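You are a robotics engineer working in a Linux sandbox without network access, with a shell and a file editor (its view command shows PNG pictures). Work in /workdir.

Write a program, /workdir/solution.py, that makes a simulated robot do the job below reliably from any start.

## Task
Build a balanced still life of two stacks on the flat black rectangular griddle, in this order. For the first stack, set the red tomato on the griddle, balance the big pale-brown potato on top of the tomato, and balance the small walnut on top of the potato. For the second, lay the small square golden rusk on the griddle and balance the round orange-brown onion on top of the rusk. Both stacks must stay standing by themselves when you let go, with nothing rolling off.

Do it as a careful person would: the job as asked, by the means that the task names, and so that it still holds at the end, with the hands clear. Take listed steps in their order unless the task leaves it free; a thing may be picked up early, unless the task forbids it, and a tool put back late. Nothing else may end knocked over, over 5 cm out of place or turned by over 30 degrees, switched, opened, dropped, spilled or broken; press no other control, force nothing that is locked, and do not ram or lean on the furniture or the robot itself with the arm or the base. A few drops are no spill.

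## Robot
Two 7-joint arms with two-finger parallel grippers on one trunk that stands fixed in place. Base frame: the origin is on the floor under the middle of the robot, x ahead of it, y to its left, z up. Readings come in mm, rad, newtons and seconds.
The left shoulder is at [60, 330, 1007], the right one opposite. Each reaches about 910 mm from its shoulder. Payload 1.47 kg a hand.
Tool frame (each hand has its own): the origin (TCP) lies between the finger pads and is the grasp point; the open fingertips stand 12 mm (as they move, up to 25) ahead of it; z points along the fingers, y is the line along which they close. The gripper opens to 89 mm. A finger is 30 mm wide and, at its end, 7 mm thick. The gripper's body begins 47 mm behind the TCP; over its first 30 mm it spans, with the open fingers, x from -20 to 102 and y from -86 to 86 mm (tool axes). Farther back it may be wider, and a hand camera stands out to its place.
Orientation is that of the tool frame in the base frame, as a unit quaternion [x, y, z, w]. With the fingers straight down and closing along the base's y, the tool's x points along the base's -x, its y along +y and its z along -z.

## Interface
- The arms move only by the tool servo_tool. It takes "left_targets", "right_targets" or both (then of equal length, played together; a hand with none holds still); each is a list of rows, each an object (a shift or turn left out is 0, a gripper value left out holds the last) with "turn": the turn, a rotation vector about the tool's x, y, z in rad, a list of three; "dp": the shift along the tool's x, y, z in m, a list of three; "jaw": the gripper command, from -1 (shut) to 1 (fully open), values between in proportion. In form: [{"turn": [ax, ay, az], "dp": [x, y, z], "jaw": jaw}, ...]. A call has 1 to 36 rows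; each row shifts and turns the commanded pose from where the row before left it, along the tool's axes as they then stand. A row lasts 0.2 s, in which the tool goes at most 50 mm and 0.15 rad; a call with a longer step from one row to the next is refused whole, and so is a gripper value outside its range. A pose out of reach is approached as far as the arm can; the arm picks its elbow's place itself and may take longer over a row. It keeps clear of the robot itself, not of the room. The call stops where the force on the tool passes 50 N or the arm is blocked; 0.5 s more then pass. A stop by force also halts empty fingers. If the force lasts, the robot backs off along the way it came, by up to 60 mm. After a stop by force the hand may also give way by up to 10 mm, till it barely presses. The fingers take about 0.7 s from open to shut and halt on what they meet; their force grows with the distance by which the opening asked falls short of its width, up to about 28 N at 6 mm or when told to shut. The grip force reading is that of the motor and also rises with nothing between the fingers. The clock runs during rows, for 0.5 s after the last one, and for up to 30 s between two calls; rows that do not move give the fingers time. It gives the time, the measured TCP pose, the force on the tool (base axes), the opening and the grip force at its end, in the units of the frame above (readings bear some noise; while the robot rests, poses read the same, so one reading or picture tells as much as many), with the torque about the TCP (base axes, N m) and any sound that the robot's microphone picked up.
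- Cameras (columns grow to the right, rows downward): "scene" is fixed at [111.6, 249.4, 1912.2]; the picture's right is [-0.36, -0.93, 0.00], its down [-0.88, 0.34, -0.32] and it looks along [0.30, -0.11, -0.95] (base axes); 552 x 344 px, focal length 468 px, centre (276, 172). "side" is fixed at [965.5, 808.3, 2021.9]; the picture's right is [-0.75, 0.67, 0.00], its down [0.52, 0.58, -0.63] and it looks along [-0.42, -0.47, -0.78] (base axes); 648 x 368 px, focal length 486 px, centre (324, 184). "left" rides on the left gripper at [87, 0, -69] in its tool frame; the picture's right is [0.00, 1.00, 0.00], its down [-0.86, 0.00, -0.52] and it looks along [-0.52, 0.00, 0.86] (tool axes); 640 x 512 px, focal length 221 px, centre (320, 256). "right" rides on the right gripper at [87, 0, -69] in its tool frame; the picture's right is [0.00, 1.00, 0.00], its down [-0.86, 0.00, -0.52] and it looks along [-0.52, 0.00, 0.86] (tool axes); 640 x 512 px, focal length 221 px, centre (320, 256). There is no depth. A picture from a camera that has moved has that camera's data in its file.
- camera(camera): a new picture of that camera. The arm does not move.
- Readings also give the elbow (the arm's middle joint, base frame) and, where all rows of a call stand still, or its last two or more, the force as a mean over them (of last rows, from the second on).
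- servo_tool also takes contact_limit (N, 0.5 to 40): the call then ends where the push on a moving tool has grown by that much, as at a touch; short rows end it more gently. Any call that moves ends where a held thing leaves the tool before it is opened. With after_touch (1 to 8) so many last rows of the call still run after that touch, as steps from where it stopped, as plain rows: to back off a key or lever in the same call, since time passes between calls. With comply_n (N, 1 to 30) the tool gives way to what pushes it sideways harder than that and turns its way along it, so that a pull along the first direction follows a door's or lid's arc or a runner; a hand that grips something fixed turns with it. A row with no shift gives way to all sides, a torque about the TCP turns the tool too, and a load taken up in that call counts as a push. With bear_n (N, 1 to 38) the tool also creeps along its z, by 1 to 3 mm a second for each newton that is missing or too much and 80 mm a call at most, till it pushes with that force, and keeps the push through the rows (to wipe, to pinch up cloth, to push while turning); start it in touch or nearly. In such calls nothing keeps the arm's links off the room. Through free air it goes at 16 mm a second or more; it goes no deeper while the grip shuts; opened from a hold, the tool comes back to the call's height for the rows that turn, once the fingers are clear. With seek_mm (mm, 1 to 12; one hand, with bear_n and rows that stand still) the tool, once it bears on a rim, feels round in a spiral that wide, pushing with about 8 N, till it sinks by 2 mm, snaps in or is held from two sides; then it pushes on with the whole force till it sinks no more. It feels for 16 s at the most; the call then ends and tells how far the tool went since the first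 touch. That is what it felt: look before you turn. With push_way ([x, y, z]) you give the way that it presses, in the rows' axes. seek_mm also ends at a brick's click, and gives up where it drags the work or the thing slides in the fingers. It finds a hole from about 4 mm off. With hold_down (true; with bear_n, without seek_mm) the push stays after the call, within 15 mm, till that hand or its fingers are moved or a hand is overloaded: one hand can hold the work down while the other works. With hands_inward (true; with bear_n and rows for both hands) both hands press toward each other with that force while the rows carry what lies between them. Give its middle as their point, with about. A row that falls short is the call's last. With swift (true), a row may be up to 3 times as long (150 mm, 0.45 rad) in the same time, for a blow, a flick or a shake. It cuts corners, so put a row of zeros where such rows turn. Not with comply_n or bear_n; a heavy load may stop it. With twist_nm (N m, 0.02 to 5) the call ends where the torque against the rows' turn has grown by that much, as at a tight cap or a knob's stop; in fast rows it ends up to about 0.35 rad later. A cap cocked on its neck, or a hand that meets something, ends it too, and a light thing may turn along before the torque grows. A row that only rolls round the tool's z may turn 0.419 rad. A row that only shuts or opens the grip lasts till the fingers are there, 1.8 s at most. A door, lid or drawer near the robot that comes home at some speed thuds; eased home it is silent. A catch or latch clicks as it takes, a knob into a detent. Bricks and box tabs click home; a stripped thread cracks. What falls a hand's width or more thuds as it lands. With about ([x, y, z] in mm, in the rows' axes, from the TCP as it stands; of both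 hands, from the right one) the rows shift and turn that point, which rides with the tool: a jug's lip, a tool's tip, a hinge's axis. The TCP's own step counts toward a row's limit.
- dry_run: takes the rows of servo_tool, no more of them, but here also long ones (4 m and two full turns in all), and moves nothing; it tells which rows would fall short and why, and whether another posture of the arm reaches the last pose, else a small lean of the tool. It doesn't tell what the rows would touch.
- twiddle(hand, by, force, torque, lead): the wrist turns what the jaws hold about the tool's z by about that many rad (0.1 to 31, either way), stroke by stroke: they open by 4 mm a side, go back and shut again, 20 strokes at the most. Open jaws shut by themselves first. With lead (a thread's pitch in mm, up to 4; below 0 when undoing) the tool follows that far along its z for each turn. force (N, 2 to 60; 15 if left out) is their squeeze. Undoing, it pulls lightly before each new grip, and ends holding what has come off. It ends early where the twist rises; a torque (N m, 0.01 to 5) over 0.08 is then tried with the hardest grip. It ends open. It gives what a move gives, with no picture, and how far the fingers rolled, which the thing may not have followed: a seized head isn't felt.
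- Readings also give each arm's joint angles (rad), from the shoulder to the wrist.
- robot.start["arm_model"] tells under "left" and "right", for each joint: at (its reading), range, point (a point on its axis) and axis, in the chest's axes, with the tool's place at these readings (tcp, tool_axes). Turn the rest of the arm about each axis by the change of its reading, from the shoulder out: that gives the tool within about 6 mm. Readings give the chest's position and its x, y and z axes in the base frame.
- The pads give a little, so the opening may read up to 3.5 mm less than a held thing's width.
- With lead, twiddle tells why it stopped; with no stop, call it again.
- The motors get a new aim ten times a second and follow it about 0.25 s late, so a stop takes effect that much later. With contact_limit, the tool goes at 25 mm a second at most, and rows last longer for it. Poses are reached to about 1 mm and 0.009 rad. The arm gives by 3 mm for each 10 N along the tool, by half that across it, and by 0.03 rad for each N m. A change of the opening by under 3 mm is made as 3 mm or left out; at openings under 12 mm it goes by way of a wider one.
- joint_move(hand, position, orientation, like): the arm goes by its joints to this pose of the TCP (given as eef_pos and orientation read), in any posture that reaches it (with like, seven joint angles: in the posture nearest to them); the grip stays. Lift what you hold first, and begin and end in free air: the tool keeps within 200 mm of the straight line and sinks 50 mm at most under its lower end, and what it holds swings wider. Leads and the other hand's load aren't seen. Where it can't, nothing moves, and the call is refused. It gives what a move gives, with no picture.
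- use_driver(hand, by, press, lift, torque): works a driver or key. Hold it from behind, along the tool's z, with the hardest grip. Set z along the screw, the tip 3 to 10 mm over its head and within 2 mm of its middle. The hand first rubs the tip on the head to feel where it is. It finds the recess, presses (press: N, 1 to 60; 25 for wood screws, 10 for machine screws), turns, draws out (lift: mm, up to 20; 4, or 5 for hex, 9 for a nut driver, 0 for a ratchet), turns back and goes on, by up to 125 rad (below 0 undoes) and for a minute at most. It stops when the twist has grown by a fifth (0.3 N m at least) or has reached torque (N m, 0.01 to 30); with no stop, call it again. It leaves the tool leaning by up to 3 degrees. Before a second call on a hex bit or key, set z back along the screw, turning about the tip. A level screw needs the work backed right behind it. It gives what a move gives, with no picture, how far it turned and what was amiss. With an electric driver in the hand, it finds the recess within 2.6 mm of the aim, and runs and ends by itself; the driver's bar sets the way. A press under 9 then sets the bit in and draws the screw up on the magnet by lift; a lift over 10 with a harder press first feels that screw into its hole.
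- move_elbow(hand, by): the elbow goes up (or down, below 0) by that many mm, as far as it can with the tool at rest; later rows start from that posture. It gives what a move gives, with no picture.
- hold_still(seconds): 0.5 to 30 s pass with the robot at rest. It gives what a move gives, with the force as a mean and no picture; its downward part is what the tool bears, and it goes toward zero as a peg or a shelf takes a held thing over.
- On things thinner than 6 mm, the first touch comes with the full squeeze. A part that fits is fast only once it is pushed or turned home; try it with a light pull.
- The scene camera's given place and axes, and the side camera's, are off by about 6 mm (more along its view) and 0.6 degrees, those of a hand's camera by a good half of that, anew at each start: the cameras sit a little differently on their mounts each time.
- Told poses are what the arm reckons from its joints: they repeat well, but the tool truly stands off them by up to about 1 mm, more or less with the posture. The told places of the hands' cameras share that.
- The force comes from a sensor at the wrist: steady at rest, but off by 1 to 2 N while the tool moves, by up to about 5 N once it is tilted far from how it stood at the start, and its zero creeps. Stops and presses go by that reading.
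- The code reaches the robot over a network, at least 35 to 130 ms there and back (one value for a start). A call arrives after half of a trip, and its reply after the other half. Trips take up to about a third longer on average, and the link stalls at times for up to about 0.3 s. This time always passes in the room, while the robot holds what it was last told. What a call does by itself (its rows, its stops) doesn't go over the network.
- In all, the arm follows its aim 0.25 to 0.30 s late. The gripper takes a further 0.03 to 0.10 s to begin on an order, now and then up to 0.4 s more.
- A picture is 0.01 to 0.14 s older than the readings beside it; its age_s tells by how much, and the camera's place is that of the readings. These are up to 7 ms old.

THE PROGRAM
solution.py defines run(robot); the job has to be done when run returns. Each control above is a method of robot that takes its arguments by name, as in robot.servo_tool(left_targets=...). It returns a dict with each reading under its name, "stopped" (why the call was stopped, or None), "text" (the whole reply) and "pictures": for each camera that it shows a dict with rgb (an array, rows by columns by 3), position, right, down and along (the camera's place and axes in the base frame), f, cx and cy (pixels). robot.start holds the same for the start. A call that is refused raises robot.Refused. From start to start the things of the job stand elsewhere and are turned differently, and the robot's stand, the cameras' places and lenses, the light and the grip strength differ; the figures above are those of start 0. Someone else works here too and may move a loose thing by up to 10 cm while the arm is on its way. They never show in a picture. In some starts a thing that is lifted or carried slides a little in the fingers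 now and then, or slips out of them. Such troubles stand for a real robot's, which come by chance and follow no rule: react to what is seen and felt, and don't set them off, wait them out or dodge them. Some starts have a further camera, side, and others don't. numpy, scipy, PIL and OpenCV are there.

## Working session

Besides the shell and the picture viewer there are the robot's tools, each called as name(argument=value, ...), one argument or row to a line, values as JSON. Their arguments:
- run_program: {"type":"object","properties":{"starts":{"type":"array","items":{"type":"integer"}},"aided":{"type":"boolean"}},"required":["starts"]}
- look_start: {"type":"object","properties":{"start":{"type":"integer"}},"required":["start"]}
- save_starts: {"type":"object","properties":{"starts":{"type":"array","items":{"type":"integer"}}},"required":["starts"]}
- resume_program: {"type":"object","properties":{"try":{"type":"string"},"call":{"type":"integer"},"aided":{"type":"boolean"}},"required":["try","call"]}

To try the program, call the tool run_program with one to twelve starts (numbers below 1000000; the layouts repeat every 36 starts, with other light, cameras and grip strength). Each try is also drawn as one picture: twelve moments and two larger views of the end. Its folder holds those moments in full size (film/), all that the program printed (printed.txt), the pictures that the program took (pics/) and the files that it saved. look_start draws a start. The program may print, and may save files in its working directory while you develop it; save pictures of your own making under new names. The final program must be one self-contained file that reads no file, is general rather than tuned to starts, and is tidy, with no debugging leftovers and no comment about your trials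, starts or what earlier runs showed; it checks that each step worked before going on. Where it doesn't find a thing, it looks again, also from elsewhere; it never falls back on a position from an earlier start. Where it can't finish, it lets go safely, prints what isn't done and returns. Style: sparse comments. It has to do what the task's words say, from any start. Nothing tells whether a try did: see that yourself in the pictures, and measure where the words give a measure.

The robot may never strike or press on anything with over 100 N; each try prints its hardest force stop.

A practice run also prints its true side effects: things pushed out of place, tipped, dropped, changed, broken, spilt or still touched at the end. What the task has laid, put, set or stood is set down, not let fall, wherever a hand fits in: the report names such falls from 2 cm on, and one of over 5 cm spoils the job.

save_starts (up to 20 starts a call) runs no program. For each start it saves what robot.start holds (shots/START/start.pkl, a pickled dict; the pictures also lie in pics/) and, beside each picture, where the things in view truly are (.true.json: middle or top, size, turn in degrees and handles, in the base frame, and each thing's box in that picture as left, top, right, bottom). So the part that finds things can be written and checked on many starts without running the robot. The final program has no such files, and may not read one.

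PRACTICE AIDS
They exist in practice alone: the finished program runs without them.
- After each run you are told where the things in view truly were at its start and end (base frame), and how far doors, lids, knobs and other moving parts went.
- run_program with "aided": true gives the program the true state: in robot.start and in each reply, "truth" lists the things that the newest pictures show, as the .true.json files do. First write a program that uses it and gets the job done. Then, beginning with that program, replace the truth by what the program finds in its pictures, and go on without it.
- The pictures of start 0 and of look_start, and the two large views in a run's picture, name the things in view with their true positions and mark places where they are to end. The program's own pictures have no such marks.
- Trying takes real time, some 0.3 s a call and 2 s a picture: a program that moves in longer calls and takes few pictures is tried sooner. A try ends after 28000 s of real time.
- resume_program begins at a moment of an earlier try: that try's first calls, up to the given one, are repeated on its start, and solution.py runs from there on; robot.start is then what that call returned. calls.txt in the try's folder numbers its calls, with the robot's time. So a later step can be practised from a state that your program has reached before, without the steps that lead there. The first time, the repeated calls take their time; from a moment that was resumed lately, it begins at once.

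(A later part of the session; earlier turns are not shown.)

run_program(
  starts=[6,7,10,11,12,13,14,16],
  aided=true,
)

```text
start 6: the program crashed; ended at 135 s after 68 calls; force stops 0; side effects: tomato is still touched; picture: runs/017_start6/film.png
truly, at the start (base frame, mm): tomato middle [258.0, 297.0, 911.0], turned -46.0 degrees; iron griddle middle [550.0, 260.0, 901.0], turned 0.0 degrees; potato middle [262.0, 160.0, 914.0], turned -58.0 degrees; walnut middle [269.0, 360.0, 905.0], turned 0.0 degrees; hard rusk middle [694.0, 422.0, 902.0], turned -152.0 degrees; onion middle [814.0, 439.0, 920.0], turned -97.0 degrees; roaster lid middle [380.0, 530.0, 1005.0], turned -160.0 degrees; oval roaster middle [380.0, 530.0, 923.0], turned -160.0 degrees
truly, at the end (base frame, mm): tomato middle [258.0, 297.0, 940.0], turned -47.0 degrees; iron griddle middle [550.0, 260.0, 901.0], turned 0.0 degrees; potato middle [262.0, 160.0, 914.0], turned -58.0 degrees; walnut middle [269.0, 360.0, 905.0], turned 0.0 degrees; hard rusk middle [694.0, 422.0, 902.0], turned -152.0 degrees; onion middle [814.0, 439.0, 920.0], turned -97.0 degrees; roaster lid middle [380.0, 530.0, 1005.0], turned -160.0 degrees; oval roaster middle [380.0, 530.0, 923.0], turned -160.0 degrees
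truly, parts that move: cooker igniter button slides from 0 (shut) to 5 (open) mm: -0 at the start, -0 to -0 on the way, -0 at the end
Traceback (most recent call last):
  File "solution.py", line 1693, in run
    try: _run(robot)
         ~~~~^^^^^^^
  File "solution.py", line 1615, in run
    job.work()
    ~~~~~~~~^^
  File "solution.py", line 1583, in work
    self.deliver()
    ~~~~~~~~~~~~^^
  File "solution.py", line 1644, in g
    try: r=f(self,*a,**k)
           ~^^^^^^^^^^^^^
  File "solution.py", line 1572, in deliver
    self.lay()
    ~~~~~~~~^^
  File "solution.py", line 1477, in lay
    for load.underside in [load.underside] * load.sure + [hanging, load.grip.rot[2]]:
                          ~~~~~~~~~~~~~~~~~^~~~~~~~~~~
TypeError: can't multiply sequence by non-int of type 'numpy.bool'

start 7: the program crashed; ended at 344 s after 190 calls; force stops 0; side effects: potato is still touched; picture: runs/017_start7/film.png
truly, at the start (base frame, mm): tomato middle [252.0, 181.0, 911.0], turned -167.0 degrees; iron griddle middle [550.0, 176.0, 901.0], turned 0.0 degrees; potato middle [279.0, 87.0, 914.0], turned 0.0 degrees; walnut middle [269.0, 276.0, 905.0], turned 0.0 degrees; hard rusk middle [697.0, 325.0, 902.0], turned 17.0 degrees; onion middle [817.0, 347.0, 920.0], turned -168.0 degrees; roaster lid middle [405.0, 477.0, 1003.0], turned -148.0 degrees; oval roaster middle [396.0, 460.0, 923.0], turned -155.0 degrees
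truly, at the end (base frame, mm): tomato middle [462.0, 172.0, 915.0], turned -88.0 degrees; iron griddle middle [550.0, 176.0, 901.0], turned 0.0 degrees; potato middle [576.0, 178.0, 952.0], turned -121.0 degrees; walnut middle [269.0, 276.0, 905.0], turned 0.0 degrees; hard rusk middle [697.0, 325.0, 902.0], turned 17.0 degrees; onion middle [817.0, 347.0, 920.0], turned -168.0 degrees; cooker igniter button middle [633.0, 5.0, 745.0], slid to -0.0 (shut 0.0, open 5.0); front left ring knob middle [629.0, -60.0, 745.0], turned to -0.0 degrees (shut 0.0, open 180.0); oval roaster middle [396.0, 460.0, 923.0], turned -155.0 degrees; roaster lid middle [405.0, 477.0, 1003.0], turned -148.0 degrees; plastic tub middle [950.0, 176.0, 935.0], turned 0.0 degrees; back left ring knob middle [629.0, -135.0, 745.0], turned to -0.0 degrees (shut 0.0, open 180.0); stock pot middle [705.0, 536.0, 975.0], turned 10.0 degrees; back right ring knob middle [629.0, -210.0, 745.0], turned to -0.0 degrees (shut 0.0, open 180.0)
truly, parts that move: cooker igniter button slides from 0 (shut) to 5 (open) mm: -0 at the start, -0 to -0 on the way, -0 at the end; front left ring knob turns from 0 (shut) to 180 (open) degrees: -0 at the start, -0 to -0 on the way, -0 at the end; back left ring knob turns from 0 (shut) to 180 (open) degrees: -0 at the start, -0 to -0 on the way, -0 at the end; back right ring knob turns from 0 (shut) to 180 (open) degrees: -0 at the start, -0 to -0 on the way, -0 at the end
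Setback: the tomato slipped out of the fingers
Setback: the potato slipped out of the fingers
Traceback (most recent call last):
  File "solution.py", line 1693, in run
    try: _run(robot)
         ~~~~^^^^^^^
  File "solution.py", line 1615, in run
    job.work()
    ~~~~~~~~^^
  File "solution.py", line 1583, in work
    self.deliver()
    ~~~~~~~~~~~~^^
  File "solution.py", line 1644, in g
    try: r=f(self,*a,**k)
           ~^^^^^^^^^^^^^
  File "solution.py", line 1572, in deliver
    self.lay()
    ~~~~~~~~^^
  File "solution.py", line 1477, in lay
    for load.underside in [load.underside] * load.sure + [hanging, load.grip.rot[2]]:
                          ~~~~~~~~~~~~~~~~~^~~~~~~~~~~
TypeError: can't multiply sequence by non-int of type 'numpy.bool'

start 10: the program crashed; ended at 1028 s after 549 calls; force stops 0; side effects: rusk is still touched; picture: runs/017_start10/film.png
truly, at the start (base frame, mm): tomato middle [299.0, 226.0, 911.0], turned -89.0 degrees; iron griddle middle [573.0, 149.0, 901.0], turned 0.0 degrees; potato middle [251.0, 141.0, 914.0], turned 91.0 degrees; walnut middle [269.0, 310.0, 905.0], turned 0.0 degrees; hard rusk middle [695.0, 322.0, 902.0], turned -163.0 degrees; onion middle [806.0, 372.0, 920.0], turned -22.0 degrees; roaster lid middle [380.0, 480.0, 1005.0], turned -160.0 degrees; oval roaster middle [380.0, 480.0, 923.0], turned -160.0 degrees
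truly, at the end (base frame, mm): tomato middle [470.0, 155.0, 915.0], turned -15.0 degrees; iron griddle middle [573.0, 149.0, 901.0], turned 1.0 degrees; potato middle [636.0, 140.0, 920.0], turned 156.0 degrees; walnut middle [269.0, 310.0, 905.0], turned 0.0 degrees; hard rusk middle [699.0, 241.0, 937.0], turned 105.0 degrees; onion middle [806.0, 372.0, 920.0], turned -22.0 degrees; plastic tub middle [950.0, 210.0, 935.0], turned 0.0 degrees; stock pot middle [705.0, 570.0, 975.0], turned 10.0 degrees; cooker igniter button middle [633.0, 5.0, 745.0], slid to -0.0 (shut 0.0, open 5.0); front left ring knob middle [629.0, -60.0, 745.0], turned to -0.0 degrees (shut 0.0, open 180.0); roaster lid middle [380.0, 480.0, 1005.0], turned -160.0 degrees; oval roaster middle [380.0, 480.0, 923.0], turned -160.0 degrees; bleach flagon middle [1015.0, 480.0, 1075.0], turned -40.0 degrees; floor cleaner bottle middle [930.0, 620.0, 1040.0], turned 0.0 degrees; back left ring knob middle [629.0, -135.0, 745.0], turned to -0.0 degrees (shut 0.0, open 180.0)
truly, parts that move: cooker igniter button slides from 0 (shut) to 5 (open) mm: -0 at the start, -0 to -0 on the way, -0 at the end; front left ring knob turns from 0 (shut) to 180 (open) degrees: -0 at the start, -0 to -0 on the way, -0 at the end; back left ring knob turns from 0 (shut) to 180 (open) degrees: -0 at the start, -0 to -0 on the way, -0 at the end; back right ring knob turns from 0 (shut) to 180 (open) degrees: -0 at the start, -0 to -0 on the way, -0 at the end; front right ring knob turns from 0 (shut) to 180 (open) degrees: -0 at the start, -0 to -0 on the way, -0 at the end
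Setback: the tomato slipped out of the fingers
Setback: the potato slipped out of the fingers
Setback: the potato slipped out of the fingers
Setback: the potato slipped out of the fingers
Traceback (most recent call last):
  File "solution.py", line 1693, in run
    try: _run(robot)
         ~~~~^^^^^^^
  File "solution.py", line 1615, in run
    job.work()
    ~~~~~~~~^^
  File "solution.py", line 1583, in work
    self.deliver()
    ~~~~~~~~~~~~^^
  File "solution.py", line 1644, in g
    try: r=f(self,*a,**k)
           ~^^^^^^^^^^^^^
  File "solution.py", line 1572, in deliver
    self.lay()
    ~~~~~~~~^^
  File "solution.py", line 1477, in lay
    for load.underside in [load.underside] * load.sure + [hanging, load.grip.rot[2]]:
                          ~~~~~~~~~~~~~~~~~^~~~~~~~~~~
TypeError: can't multiply sequence by non-int of type 'numpy.bool'

start 11: the program ran to its end; ended at 1173 s after 637 calls; force stops 0; side effects: none; picture: runs/017_start11/film.png
truly, at the start (base frame, mm): tomato middle [263.0, 276.0, 911.0], turned -175.0 degrees; iron griddle middle [550.0, 279.0, 901.0], turned 0.0 degrees; potato middle [276.0, 179.0, 914.0], turned -29.0 degrees; walnut middle [269.0, 379.0, 905.0], turned 0.0 degrees; hard rusk middle [650.0, 439.0, 902.0], turned 0.0 degrees; onion middle [836.0, 411.0, 920.0], turned 95.0 degrees; roaster lid middle [380.0, 549.0, 1005.0], turned -160.0 degrees; oval roaster middle [380.0, 549.0, 923.0], turned -160.0 degrees
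truly, at the end (base frame, mm): tomato middle [438.0, 278.0, 915.0], turned 107.0 degrees; iron griddle middle [550.0, 279.0, 901.0], turned 0.0 degrees; potato middle [438.0, 277.0, 961.0], turned 75.0 degrees; walnut middle [325.0, 394.0, 902.0], turned -132.0 degrees; hard rusk middle [608.0, 276.0, 906.0], turned -2.0 degrees; onion middle [606.0, 273.0, 948.0], turned 38.0 degrees; roaster lid middle [380.0, 549.0, 1005.0], turned -160.0 degrees; oval roaster middle [380.0, 549.0, 923.0], turned -160.0 degrees
truly, parts that move: cooker igniter button slides from 0 (shut) to 5 (open) mm: -0 at the start, -0 to -0 on the way, -0 at the end; front left ring knob turns from 0 (shut) to 180 (open) degrees: -0 at the start, -0 to -0 on the way, -0 at the end; back left ring knob turns from 0 (shut) to 180 (open) degrees: -0 at the start, -0 to -0 on the way, -0 at the end; back right ring knob turns from 0 (shut) to 180 (open) degrees: -0 at the start, -0 to -0 on the way, -0 at the end
Setback: the tomato slipped out of the fingers
Setback: the potato slipped out of the fingers
Setback: the walnut slipped out of the fingers
Setback: there is no room to take the walnut
Setback: there is no room to take the walnut
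Setback: there is no room to take the walnut
Setback: there is no room to take the walnut
Setback: there is no room to take the walnut
Setback: there is no room to take the walnut
Setback: there is no room to take the walnut
Setback: there is no room to take the walnut
Setback: there is no room to take the walnut
Setback: the arm did not get there (stopped in row 3 (left hand): the arm was blocked (forearm on something outside); the commanded pose is now the measured one)
Setback: the rusk slipped out of the fingers
Setback: the onion slipped out of the fingers
Not in place: walnut

start 12: the program crashed; ended at 1387 s after 739 calls; force stops 0; side effects: onion is still touched; picture: runs/017_start12/film.png
truly, at the start (base frame, mm): tomato middle [314.0, 212.0, 911.0], turned -10.0 degrees; iron griddle middle [600.0, 181.0, 901.0], turned 0.0 degrees; potato middle [310.0, 103.0, 914.0], turned 71.0 degrees; walnut middle [319.0, 281.0, 905.0], turned 0.0 degrees; hard rusk middle [680.0, 318.0, 902.0], turned -6.0 degrees; onion middle [779.0, 340.0, 920.0], turned 79.0 degrees; roaster lid middle [431.0, 455.0, 1005.0], turned -161.0 degrees; oval roaster middle [431.0, 453.0, 923.0], turned -161.0 degrees; oven knob middle [679.0, -360.0, 745.0], turned to -0.0 degrees (shut 0.0, open 210.0); front right ring knob middle [679.0, -285.0, 745.0], turned to -0.0 degrees (shut 0.0, open 180.0); back right ring knob middle [679.0, -210.0, 745.0], turned to -0.0 degrees (shut 0.0, open 180.0)
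truly, at the end (base frame, mm): tomato middle [488.0, 181.0, 915.0], turned 74.0 degrees; iron griddle middle [600.0, 181.0, 901.0], turned 0.0 degrees; potato middle [488.0, 178.0, 961.0], turned 45.0 degrees; walnut middle [663.0, 180.0, 906.0], turned 129.0 degrees; hard rusk middle [748.0, 208.0, 906.0], turned -75.0 degrees; onion middle [568.0, 84.0, 954.0], turned 133.0 degrees; cooker igniter button middle [683.0, 5.0, 745.0], slid to -0.0 (shut 0.0, open 5.0); front left ring knob middle [679.0, -60.0, 745.0], turned to -0.0 degrees (shut 0.0, open 180.0); back left ring knob middle [679.0, -135.0, 745.0], turned to -0.0 degrees (shut 0.0, open 180.0); back right ring knob middle [679.0, -210.0, 745.0], turned to -0.0 degrees (shut 0.0, open 180.0); roaster lid middle [431.0, 455.0, 1005.0], turned -161.0 degrees; oval roaster middle [431.0, 453.0, 923.0], turned -161.0 degrees; plastic tub middle [1000.0, 181.0, 935.0], turned 0.0 degrees; front right ring knob middle [679.0, -285.0, 745.0], turned to -0.0 degrees (shut 0.0, open 180.0)
truly, parts that move: oven knob turns from 0 (shut) to 210 (open) degrees: -0 at the start, -0 to -0 on the way, -0 at the end; front right ring knob turns from 0 (shut) to 180 (open) degrees: -0 at the start, -0 to -0 on the way, -0 at the end; back right ring knob turns from 0 (shut) to 180 (open) degrees: -0 at the start, -0 to -0 on the way, -0 at the end; cooker igniter button slides from 0 (shut) to 5 (open) mm: -0 at the start, -0 to -0 on the way, -0 at the end; front left ring knob turns from 0 (shut) to 180 (open) degrees: -0 at the start, -0 to -0 on the way, -0 at the end; back left ring knob turns from 0 (shut) to 180 (open) degrees: -0 at the start, -0 to -0 on the way, -0 at the end
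Setback: the potato slipped out of the fingers
Setback: the walnut slipped out of the fingers
Setback: the rusk slipped out of the fingers
Setback: the onion slipped out of the fingers
Traceback (most recent call last):
  File "solution.py", line 1693, in run
    try: _run(robot)
         ~~~~^^^^^^^
  File "solution.py", line 1615, in run
    job.work()
    ~~~~~~~~^^
  File "solution.py", line 1583, in work
    self.deliver()
    ~~~~~~~~~~~~^^
  File "solution.py", line 1644, in g
    try: r=f(self,*a,**k)
           ~^^^^^^^^^^^^^
  File "solution.py", line 1572, in deliver
    self.lay()
    ~~~~~~~~^^
  File "solution.py", line 1477, in lay
    for load.underside in [load.underside] * load.sure + [hanging, load.grip.rot[2]]:
                          ~~~~~~~~~~~~~~~~~^~~~~~~~~~~
TypeError: can't multiply sequence by non-int of type 'numpy.bool'

start 13: the program ran to its end; ended at 970 s after 512 calls; force stops 0; side effects: none; picture: runs/017_start13/film.png
truly, at the start (base frame, mm): tomato middle [257.0, 255.0, 911.0], turned 180.0 degrees; iron griddle middle [550.0, 237.0, 901.0], turned 0.0 degrees; potato middle [278.0, 122.0, 914.0], turned 65.0 degrees; walnut middle [269.0, 337.0, 905.0], turned 0.0 degrees; hard rusk middle [681.0, 396.0, 902.0], turned -4.0 degrees; onion middle [817.0, 404.0, 920.0], turned 5.0 degrees; roaster lid middle [380.0, 507.0, 1005.0], turned -160.0 degrees; oval roaster middle [380.0, 507.0, 923.0], turned -160.0 degrees
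truly, at the end (base frame, mm): tomato middle [441.0, 236.0, 915.0], turned -91.0 degrees; iron griddle middle [550.0, 237.0, 901.0], turned 0.0 degrees; potato middle [442.0, 239.0, 961.0], turned -120.0 degrees; walnut middle [436.0, 238.0, 997.0], turned 4.0 degrees; hard rusk middle [551.0, 186.0, 906.0], turned 108.0 degrees; onion middle [551.0, 186.0, 948.0], turned -15.0 degrees; roaster lid middle [380.0, 507.0, 1005.0], turned -160.0 degrees; oval roaster middle [380.0, 507.0, 923.0], turned -160.0 degrees
truly, parts that move: cooker igniter button slides from 0 (shut) to 5 (open) mm: -0 at the start, -0 to -0 on the way, -0 at the end; front left ring knob turns from 0 (shut) to 180 (open) degrees: -0 at the start, -0 to -0 on the way, -0 at the end; back left ring knob turns from 0 (shut) to 180 (open) degrees: -0 at the start, -0 to -0 on the way, -0 at the end; back right ring knob turns from 0 (shut) to 180 (open) degrees: -0 at the start, -0 to -0 on the way, -0 at the end
Setback: the walnut slipped out of the fingers
Setback: the rusk slipped out of the fingers
Setback: the onion slipped out of the fingers
Both stacks stand.

start 14: the program crashed; ended at 172 s after 96 calls; force stops 0; side effects: tomato is still touched; picture: runs/017_start14/film.png
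truly, at the start (base frame, mm): tomato middle [332.0, 217.0, 911.0], turned 137.0 degrees; iron griddle middle [600.0, 230.0, 901.0], turned 0.0 degrees; potato middle [329.0, 141.0, 914.0], turned 0.0 degrees; walnut middle [319.0, 330.0, 905.0], turned 0.0 degrees; hard rusk middle [745.0, 399.0, 902.0], turned 57.0 degrees; onion middle [877.0, 362.0, 920.0], turned 62.0 degrees; roaster lid middle [430.0, 500.0, 1005.0], turned -160.0 degrees; oval roaster middle [430.0, 500.0, 923.0], turned -160.0 degrees; stock pot middle [755.0, 590.0, 975.0], turned 10.0 degrees
truly, at the end (base frame, mm): tomato middle [475.0, 177.0, 954.0], turned 51.0 degrees; iron griddle middle [600.0, 230.0, 901.0], turned 0.0 degrees; potato middle [329.0, 141.0, 914.0], turned 0.0 degrees; walnut middle [319.0, 330.0, 905.0], turned 0.0 degrees; hard rusk middle [745.0, 399.0, 902.0], turned 57.0 degrees; onion middle [877.0, 362.0, 920.0], turned 62.0 degrees; cooker igniter button middle [683.0, 55.0, 745.0], slid to -0.0 (shut 0.0, open 5.0); roaster lid middle [430.0, 500.0, 1005.0], turned -160.0 degrees; oval roaster middle [430.0, 500.0, 923.0], turned -160.0 degrees; front left ring knob middle [679.0, -10.0, 745.0], turned to -0.0 degrees (shut 0.0, open 180.0); back left ring knob middle [679.0, -85.0, 745.0], turned to -0.0 degrees (shut 0.0, open 180.0); back right ring knob middle [679.0, -160.0, 745.0], turned to -0.0 degrees (shut 0.0, open 180.0)
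truly, parts that move: cooker igniter button slides from 0 (shut) to 5 (open) mm: -0 at the start, -0 to -0 on the way, -0 at the end; front left ring knob turns from 0 (shut) to 180 (open) degrees: -0 at the start, -0 to -0 on the way, -0 at the end; back left ring knob turns from 0 (shut) to 180 (open) degrees: -0 at the start, -0 to -0 on the way, -0 at the end; back right ring knob turns from 0 (shut) to 180 (open) degrees: -0 at the start, -0 to -0 on the way, -0 at the end
Setback: the tomato slipped out of the fingers
Traceback (most recent call last):
  File "solution.py", line 1693, in run
    try: _run(robot)
         ~~~~^^^^^^^
  File "solution.py", line 1615, in run
    job.work()
    ~~~~~~~~^^
  File "solution.py", line 1583, in work
    self.deliver()
    ~~~~~~~~~~~~^^
  File "solution.py", line 1644, in g
    try: r=f(self,*a,**k)
           ~^^^^^^^^^^^^^
  File "solution.py", line 1572, in deliver
    self.lay()
    ~~~~~~~~^^
  File "solution.py", line 1477, in lay
    for load.underside in [load.underside] * load.sure + [hanging, load.grip.rot[2]]:
                          ~~~~~~~~~~~~~~~~~^~~~~~~~~~~
TypeError: can't multiply sequence by non-int of type 'numpy.bool'

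start 16: the program ran to its end; ended at 3356 s after 972 calls; force stops 0; side effects: walnut on the floor; roaster lid was pushed out of place; walnut was dropped, not set down; picture: runs/017_start16/film.png
truly, at the start (base frame, mm): tomato middle [298.0, 316.0, 911.0], turned 81.0 degrees; iron griddle middle [550.0, 280.0, 901.0], turned 0.0 degrees; potato middle [279.0, 191.0, 914.0], turned 0.0 degrees; walnut middle [269.0, 380.0, 905.0], turned 0.0 degrees; hard rusk middle [690.0, 415.0, 902.0], turned -8.0 degrees; onion middle [836.0, 444.0, 920.0], turned 165.0 degrees; roaster lid middle [380.0, 550.0, 1005.0], turned -160.0 degrees; oval roaster middle [380.0, 550.0, 923.0], turned -160.0 degrees
truly, at the end (base frame, mm): tomato middle [439.0, 281.0, 915.0], turned 92.0 degrees; iron griddle middle [550.0, 280.0, 901.0], turned 0.0 degrees; potato middle [438.0, 281.0, 961.0], turned 60.0 degrees; walnut middle [-264.0, 490.0, 15.0], turned -115.0 degrees; hard rusk middle [690.0, 415.0, 902.0], turned -8.0 degrees; onion middle [836.0, 444.0, 920.0], turned 165.0 degrees; roaster lid middle [457.0, 521.0, 984.0], turned -143.0 degrees; oval roaster middle [381.0, 557.0, 923.0], turned -162.0 degrees
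truly, parts that move: cooker igniter button slides from 0 (shut) to 5 (open) mm: -0 at the start, -0 to -0 on the way, -0 at the end; front left ring knob turns from 0 (shut) to 180 (open) degrees: -0 at the start, -0 to -0 on the way, -0 at the end; back left ring knob turns from 0 (shut) to 180 (open) degrees: -0 at the start, -0 to -0 on the way, -0 at the end; white wine carton back flap turns from 0 (shut) to 190 (open) degrees: 100 at the start, 100 to 100 on the way, 100 at the end; sparkling wine carton right flap turns from 0 (shut) to 190 (open) degrees: 60 at the start, 60 to 60 on the way, 60 at the end
Setback: the potato slipped out of the fingers
Setback: the walnut slipped out of the fingers
Setback: there is no way to look at the walnut
Not in place: walnut, rusk, onion
```

```bash
cd /workdir/dev; ls; wc -l src/*.py; cat src/a_head.py; cut -c1-200 src/b_things.py | head -120
```

```text
build.sh
colours.py
common.py
drop.py
drv.py
e1.py
e2.py
e3.py
fit1.py
fit2.py
fit3.py
joint0.pkl
joint1.pkl
left0.png
left1.png
left2.png
lib0.py
m3.py
m4.py
m5.py
m6.py
m7.py
m8.py
mkthings.py
model.py
model2.py
onion.npy
onion_dbg.png
onion_m.npy
onion_m0.npy
onion_nh.pkl
onion_tracks.pkl
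onion_tracks2.pkl
potato.npy
potato_dbg.png
potato_m.npy
potato_m0.npy
potato_tracks.pkl
potato_tracks2.pkl
probe1.py
prog.py
rl.py
rusk.npy
rusk_dbg.png
rusk_m.npy
rusk_nh.pkl
rusk_tracks.pkl
rusk_tracks2.pkl
scene0.png
scene1.png
scene2.png
sil.py
src
src_016
stays16.pkl
sub.py
t_blob.py
t_draw.py
t_find.py
t_grid.py
t_grid2.py
t_ih.py
t_map.py
t_plan.py
t_rel.py
t_room.py
t_rt.py
t_sweep.py
t_tall.py
tom0.pkl
tomato.npy
tomato_dbg.png
tomato_m.npy
tomato_m0.npy
tomato_tracks.pkl
tomato_tracks2.pkl
v.png
walnut.npy
walnut_dbg.png
walnut_m.npy
walnut_m0.npy
walnut_nh.pkl
walnut_tracks.pkl
walnut_tracks2.pkl
x1.py
x2.py
x_lib.py
  121 src/a_head.py
  114 src/b_things.py
  172 src/c_arm.py
   88 src/d_view.py
  102 src/e_find.py
  147 src/f_fit.py
  174 src/g_room.py
  215 src/h_plan.py
  488 src/i_job.py
 1621 total
"""Builds two balanced stacks on the griddle: tomato, potato, walnut; then rusk, onion.

Lengths are in mm and angles in rad. A frame is a place with a rotation matrix.
"""
from contextlib import suppress
from dataclasses import dataclass, field, replace
from functools import lru_cache
from itertools import combinations, product

import cv2
import numpy as np
from scipy import ndimage
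from scipy.spatial import ConvexHull
from scipy.spatial.transform import Rotation

UP = np.array([0.0, 0.0, 1.0])
CORNERS = np.array(list(np.ndindex(2, 2, 2)))
FINGERS_DOWN = np.diag([1.0, -1.0, -1.0])
CAMERA_IN_TOOL = np.array([87.0, 0.0, -69.0])
FULL_GAP = 88.8
LENS_SPREAD = np.array([2.5, 2.5, 3.0, 0.007, 0.007, 0.007, 0.3])
LOOSE = (15.0, 15.0, 15.0, 0.15, 0.15, 0.15)
SPIN_LIMIT = 2.45
WRIST_REACH = (215.0, 628.0)
GRIP_TILTS = (-0.6, -0.3, 0.0, 0.25, 0.45, 0.6, 0.75, 0.9)
ROUGH_HOLDS = ((0.0, 0.0), (0.0, 6.0), (8.0, 3.0), (-8.0, 3.0))
GRIDDLE = np.array([420.0, 200.0, 22.0])
GRIDDLE_FLOOR = 4.0


class Setback(Exception):
    """A step did not work out; the job goes on from a fresh look."""


# ---------------------------------------------------------------- geometry

def unit(v):
    return v / np.linalg.norm(v, axis=-1, keepdims=True)


def wrap(angle):
    return (angle + np.pi) % (2 * np.pi) - np.pi


def heading(v):
    return np.arctan2(v[1], v[0])


def level(angle):
    return np.array([np.cos(angle), np.sin(angle), 0.0])


def directions(count):
    z = 1 - (2 * np.arange(count) + 1) / count
    angle = np.arange(count) * np.pi * (3 - np.sqrt(5))
    return np.c_[np.sqrt(1 - z ** 2) * np.cos(angle), np.sqrt(1 - z ** 2) * np.sin(angle), z]


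def turned(vector):
    return cv2.Rodrigues(np.asarray(vector, float))[0]


def yawed(angle):
    return turned(UP * angle)


def turn_of(rot):
    return Rotation.from_matrix(rot).as_rotvec()


def swing(a, b):
    """Rotation vector of the shortest turn from direction a to direction b."""
    axis = np.cross(a, b)
    sine = np.linalg.norm(axis)
    return axis / sine * np.arctan2(sine, a @ b) if sine > 1e-9 else np.zeros(3)


def tool_axes(yaw, tilt=0.0):
    """Camera side toward yaw; a positive tilt points the fingers that way, camera on top."""
    return yawed(yaw) @ turned([0, -tilt, 0]) @ FINGERS_DOWN


def fingertip(gap):
    """How far the fingertips stand ahead of the TCP; they swing on 55 mm links."""
    return np.sqrt(55.0 ** 2 - (gap / 2 - 9.0) ** 2) - 30.0


@dataclass
class Frame:
    pos: np.ndarray = field(default_factory=lambda: np.zeros(3))
    rot: np.ndarray = field(default_factory=lambda: np.eye(3))

    def __matmul__(self, other):
        return Frame(self.pos + self.rot @ other.pos, self.rot @ other.rot)

    def inverse(self):
        return Frame(-self.rot.T @ self.pos, self.rot.T)

    def to_outer(self, points):
        return points @ self.rot.T + self.pos

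    def to_inner(self, points):
        return (points - self.pos) @ self.rot

    def shifted(self, by):
        return Frame(self.pos + by, self.rot)

    def moved(self, x=0.0, z=0.0):
        return self.shifted(self.rot @ [x, 0.0, z])

    def nudged(self, step):
        return Frame(self.pos + step[:3], turned(step[3:]) @ self.rot)

    def apart(self, other):
        return np.linalg.norm(self.pos - other.pos), np.linalg.norm(turn_of(self.rot.T @ other.rot))

    @property
    def yaw(self):
        return heading(turned(swing(self.rot[:, 2], UP)) @ self.rot[:, 0])


# ---------------------------------------------------------------- the things

# Corners of each convex shape in 0.1 mm, as the thing rests on a level top; of the rusk, one eighth.
SHAPES = {
    "tomato": """
        -115,-6,-210 -60,-102,-210 -49,132,-210 -113,-83,-208 -1,-136,-208 14,104,-207 -152,-36,-206 -113,94,-205
        -72,-152,-205 65,-106,-200 84,95,-198 50,152,-190 128,-53,-188 78,-163,-183 -118,-157,-182 -165,-101,-181
        -7,-201,-181 121,73,-179 -73,173,-178 -169,67,-164 -193,-37,-157 7,208,-155 -81,-205,-154 122,141,-151
        -117,183,-141 88,191,-136 158,-117,-133 -157,-171,-129 -156,149,-129 162,88,-127 111,-185,-122 181,-32,-121
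        58,-222,-115 -70,227,-110 -14,-238,-110 -207,-108,-105 35,228,-99 135,170,-90 -213,38,-84 -86,-232,-79
        -191,126,-79 -148,-199,-76 -147,196,-72 173,117,-52 -190,-158,-50 84,216,-49 167,-161,-48 -102,228,-30
        -44,244,-26 209,-11,-22 44,-243,-10 10,238,-10 -134,-215,-3 105,-219,2 130,172,8 -143,201,8 -46,-247,15
        207,-105,25 -206,118,29 203,49,33 55,213,39 -169,174,50 -196,-145,62 217,-56,62 159,-175,63 -102,212,66
        -236,-51,73 171,96,74 -16,218,77 -225,45,82 94,170,84 213,-17,103 27,-224,108 -117,-197,110 133,122,114
        -33,-222,115 -199,93,124 56,168,127 197,-101,128 90,-197,128 -203,-96,149 178,28,150 -218,3,153 -108,156,154
        130,-158,159 -168,98,168 -44,-182,178 159,-95,182 -157,-108,182 -10,129,188 164,-38,193 -184,0,193
        125,45,195 -88,98,201 -135,67,202 63,87,202 37,-146,213 75,28,224 96,-28,234 88,-79,234""",
    "potato": """
        207,-146,-245 -117,185,-245 272,-90,-241 -284,87,-240 -108,-205,-238 103,-214,-237 214,115,-235 -15,191,-234
        255,67,-232 -284,-6,-227 232,-174,-218 367,-12,-176 350,106,-175 -280,-184,-174 237,209,-168 -157,-279,-164
        -155,230,-162 -342,98,-158 -379,-5,-144 74,272,-124 365,-124,-109 388,112,-98 422,-3,-84 182,275,-83
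        5,295,-82 -166,263,-81 308,210,-80 -307,-226,-79 -422,-5,-79 387,124,-79 -259,-253,-79 41,-289,-78
        -294,204,-76 205,-263,-75 312,-221,-74 -174,-294,-40 -301,-223,-27 180,242,22 -391,-5,25 -289,207,27
        414,-12,28 7,293,29 328,-230,33 -168,269,33 -363,-124,36 396,-133,37 -293,192,44 -278,-217,57 164,-274,58
        9,258,116 -149,231,119 -3,-275,123 376,-3,123 -320,-108,123 287,-203,126 375,-122,132 164,-262,136
        192,165,168 247,116,171 288,-87,178 -244,79,181 16,-224,183 -104,176,183 -196,-150,187 216,-143,196
        -264,-89,197 -280,-3,201 105,-183,205 -155,4,234 -135,-62,243""",
    "walnut": """
        88,75,-150 22,91,-147 51,-97,-145 121,-52,-143 -109,46,-135 -86,-81,-126 -129,-26,-120 1,-126,-113
        77,-129,-105 168,0,-104 63,139,-97 137,89,-97 -155,56,-87 156,-76,-85 -55,139,-60 -82,-132,-57 -177,2,-51
        7,-156,-48 91,-144,-34 136,115,-30 -167,-53,-28 185,11,-27 134,-107,5 89,145,11 12,154,13 -139,104,16
        -133,-113,19 -69,-143,20 -182,20,23 161,-53,25 147,92,31 -160,-58,55 -111,-105,76 -50,129,78 73,124,78
        -117,85,79 133,13,99 130,-47,101 -4,-112,101 62,-99,103 -30,89,119 -116,-33,120 -55,7,148 48,13,149
        -21,-58,153""",
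    "rusk": """
        226,99,40 143,179,42 202,156,53 155,158,94 201,115,96 142,98,120""",
    "onion": """
        -127,-62,-300 -26,-147,-300 -11,43,-296 -152,72,-289 -172,-149,-287 -216,-20,-278 -34,181,-272 115,5,-270
        -70,-216,-267 99,187,-246 -239,-149,-242 -144,207,-242 -16,-262,-240 -127,-252,-237 -267,-51,-232
        167,-158,-230 113,-225,-230 -244,101,-227 -215,-212,-214 24,278,-207 231,-43,-207 -278,-116,-194
        -54,294,-192 -151,261,-189 -18,-298,-188 -210,220,-182 -173,-258,-180 228,155,-178 -295,-13,-172
        -260,-175,-168 150,263,-167 94,-294,-164 243,-181,-158 180,-253,-157 -107,-293,-155 -287,86,-154
        -116,299,-152 -291,-89,-146 -256,182,-140 7,323,-140 -185,266,-135 -214,-231,-133 296,35,-128 111,307,-117
        274,-186,-115 -75,321,-102 205,-262,-100 211,249,-100 15,-314,-99 -279,123,-94 -223,232,-85 278,163,-84
        -270,-129,-82 -150,291,-79 -196,-227,-72 -99,-287,-70 -292,1,-68 326,-74,-62 132,-294,-61 317,63,-60
        -14,325,-52 88,316,-51 292,-178,-40 -268,98,-39 -85,307,-38 -237,185,-37 188,270,-36 231,-240,-25
        271,185,-18 -157,261,-14 17,-288,-9 53,304,-2 329,-40,2 311,-127,9 153,266,19 127,-267,20 313,57,31
        -33,277,35 238,192,38 263,-180,41 314,-51,54 193,-216,59 294,66,67 280,-115,75 108,227,79 224,-143,102
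        277,-43,102 205,120,110 246,8,121 -99,-56,290""",
}


@dataclass(eq=False)
class Thing:
    name: str
    hue: float
    hues: tuple
    saturation: float
    wobble: float          # how much its resting tilt varies
    feet: tuple            # directions in its own axes that point down when it rests firmly
    seats: tuple = ()      # for each foot, x and y of the flat that is then on top, and its normal
    base: "Thing" = None
    soft: bool = False

    def __post_init__(self):
        self.shape = np.array(SHAPES[self.name].replace(",", " ").split(), float).reshape(-1, 3) / 10
        if self.name == "rusk":
            self.shape = np.vstack([self.shape * signs for signs in 2 * CORNERS - 1])
        hull = ConvexHull(self.shape)
        self.faces = hull.equations
        wedges = self.shape[hull.simplices]
        self.mass_centre = np.average(wedges.sum(1) / 4, axis=0, weights=abs(np.linalg.det(wedges)))
        self.rest_height = -self.shape[:, 2].min()
        self.width = np.ptp(self.shape, axis=0) @ [0.4, 0.4, 0.2]
        self.skin = self.surface(np.zeros(3), directions(300))
        self.feet = unit(np.array(self.feet, float))

    def surface(self, inside, ways):
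        """Where rays from a point inside leave the shape."""
        depth = -(self.faces[:, :3] @ inside + self.faces[:, 3])
        return inside + ways * (depth / np.maximum(ways @ self.faces[:, :3].T, 1e-9)).min(-1, keepdims=True)

    def distance(self, points):
        return (points @ self.faces[:, :3].T + self.faces[:, 3]).max(1)

    def foot(self, frame):
        return (self.feet @ frame.rot[2]).argmin()

    def lean(self, frame):
        return np.linalg.norm(swing(-frame.rot[2], self.feet[self.foot(frame)]))

    def underside(self, frame, share=1.0):
        """The direction in its own axes that points down once it is turned that share of the way onto a foot."""
        down = -frame.rot[2]
        return down if self.lean(frame) < 0.1 else turned(share * swing(down, self.feet[self.foot(frame)])) @ down

    def top(self, frame):
        """Point and normal of the flat that is uppermost in that frame."""
        x, y, normal = self.seats[self.foot(frame)]
        point = self.surface(np.array([x, y, 0.0]), UP * np.sign(normal[2]))
        return frame.to_outer(point), frame.rot @ unit(np.array(normal))


def make_things():
    """The things in the order in which they are set down."""
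    tomato = Thing("tomato", 12.0, (-12, 20), 0.755, 0.01, (-UP,), ((-0.5, -1.5, (-0.16, 0.04, 1.0)),), soft=True)
    potato = Thing("potato", 36.3, (30, 46), 0.43, 0.02, (-UP, (0.13, 0.14, 1.0)),
                   ((5.0, -0.5, (0.15, 0.05, 1.0)), (0.0, -1.5, -UP)), tomato)
    walnut = Thing("walnut", 30.3, (22, 37), 0.47, 0.05, (-UP, (0.11, -0.95, 0.29)), base=potato)
    rusk = Thing("rusk", 34.4, (29.5, 43), 0.56, 0.01, (-UP, UP), ((0.0, 0.0, UP), (0.0, 0.0, -UP)))
    onion = Thing("onion", 24.5, (17, 30), 0.6, 0.07, (-UP, (0.17, -0.06, -0.98)), base=rusk)
    return [tomato, potato, walnut, rusk, onion]
```

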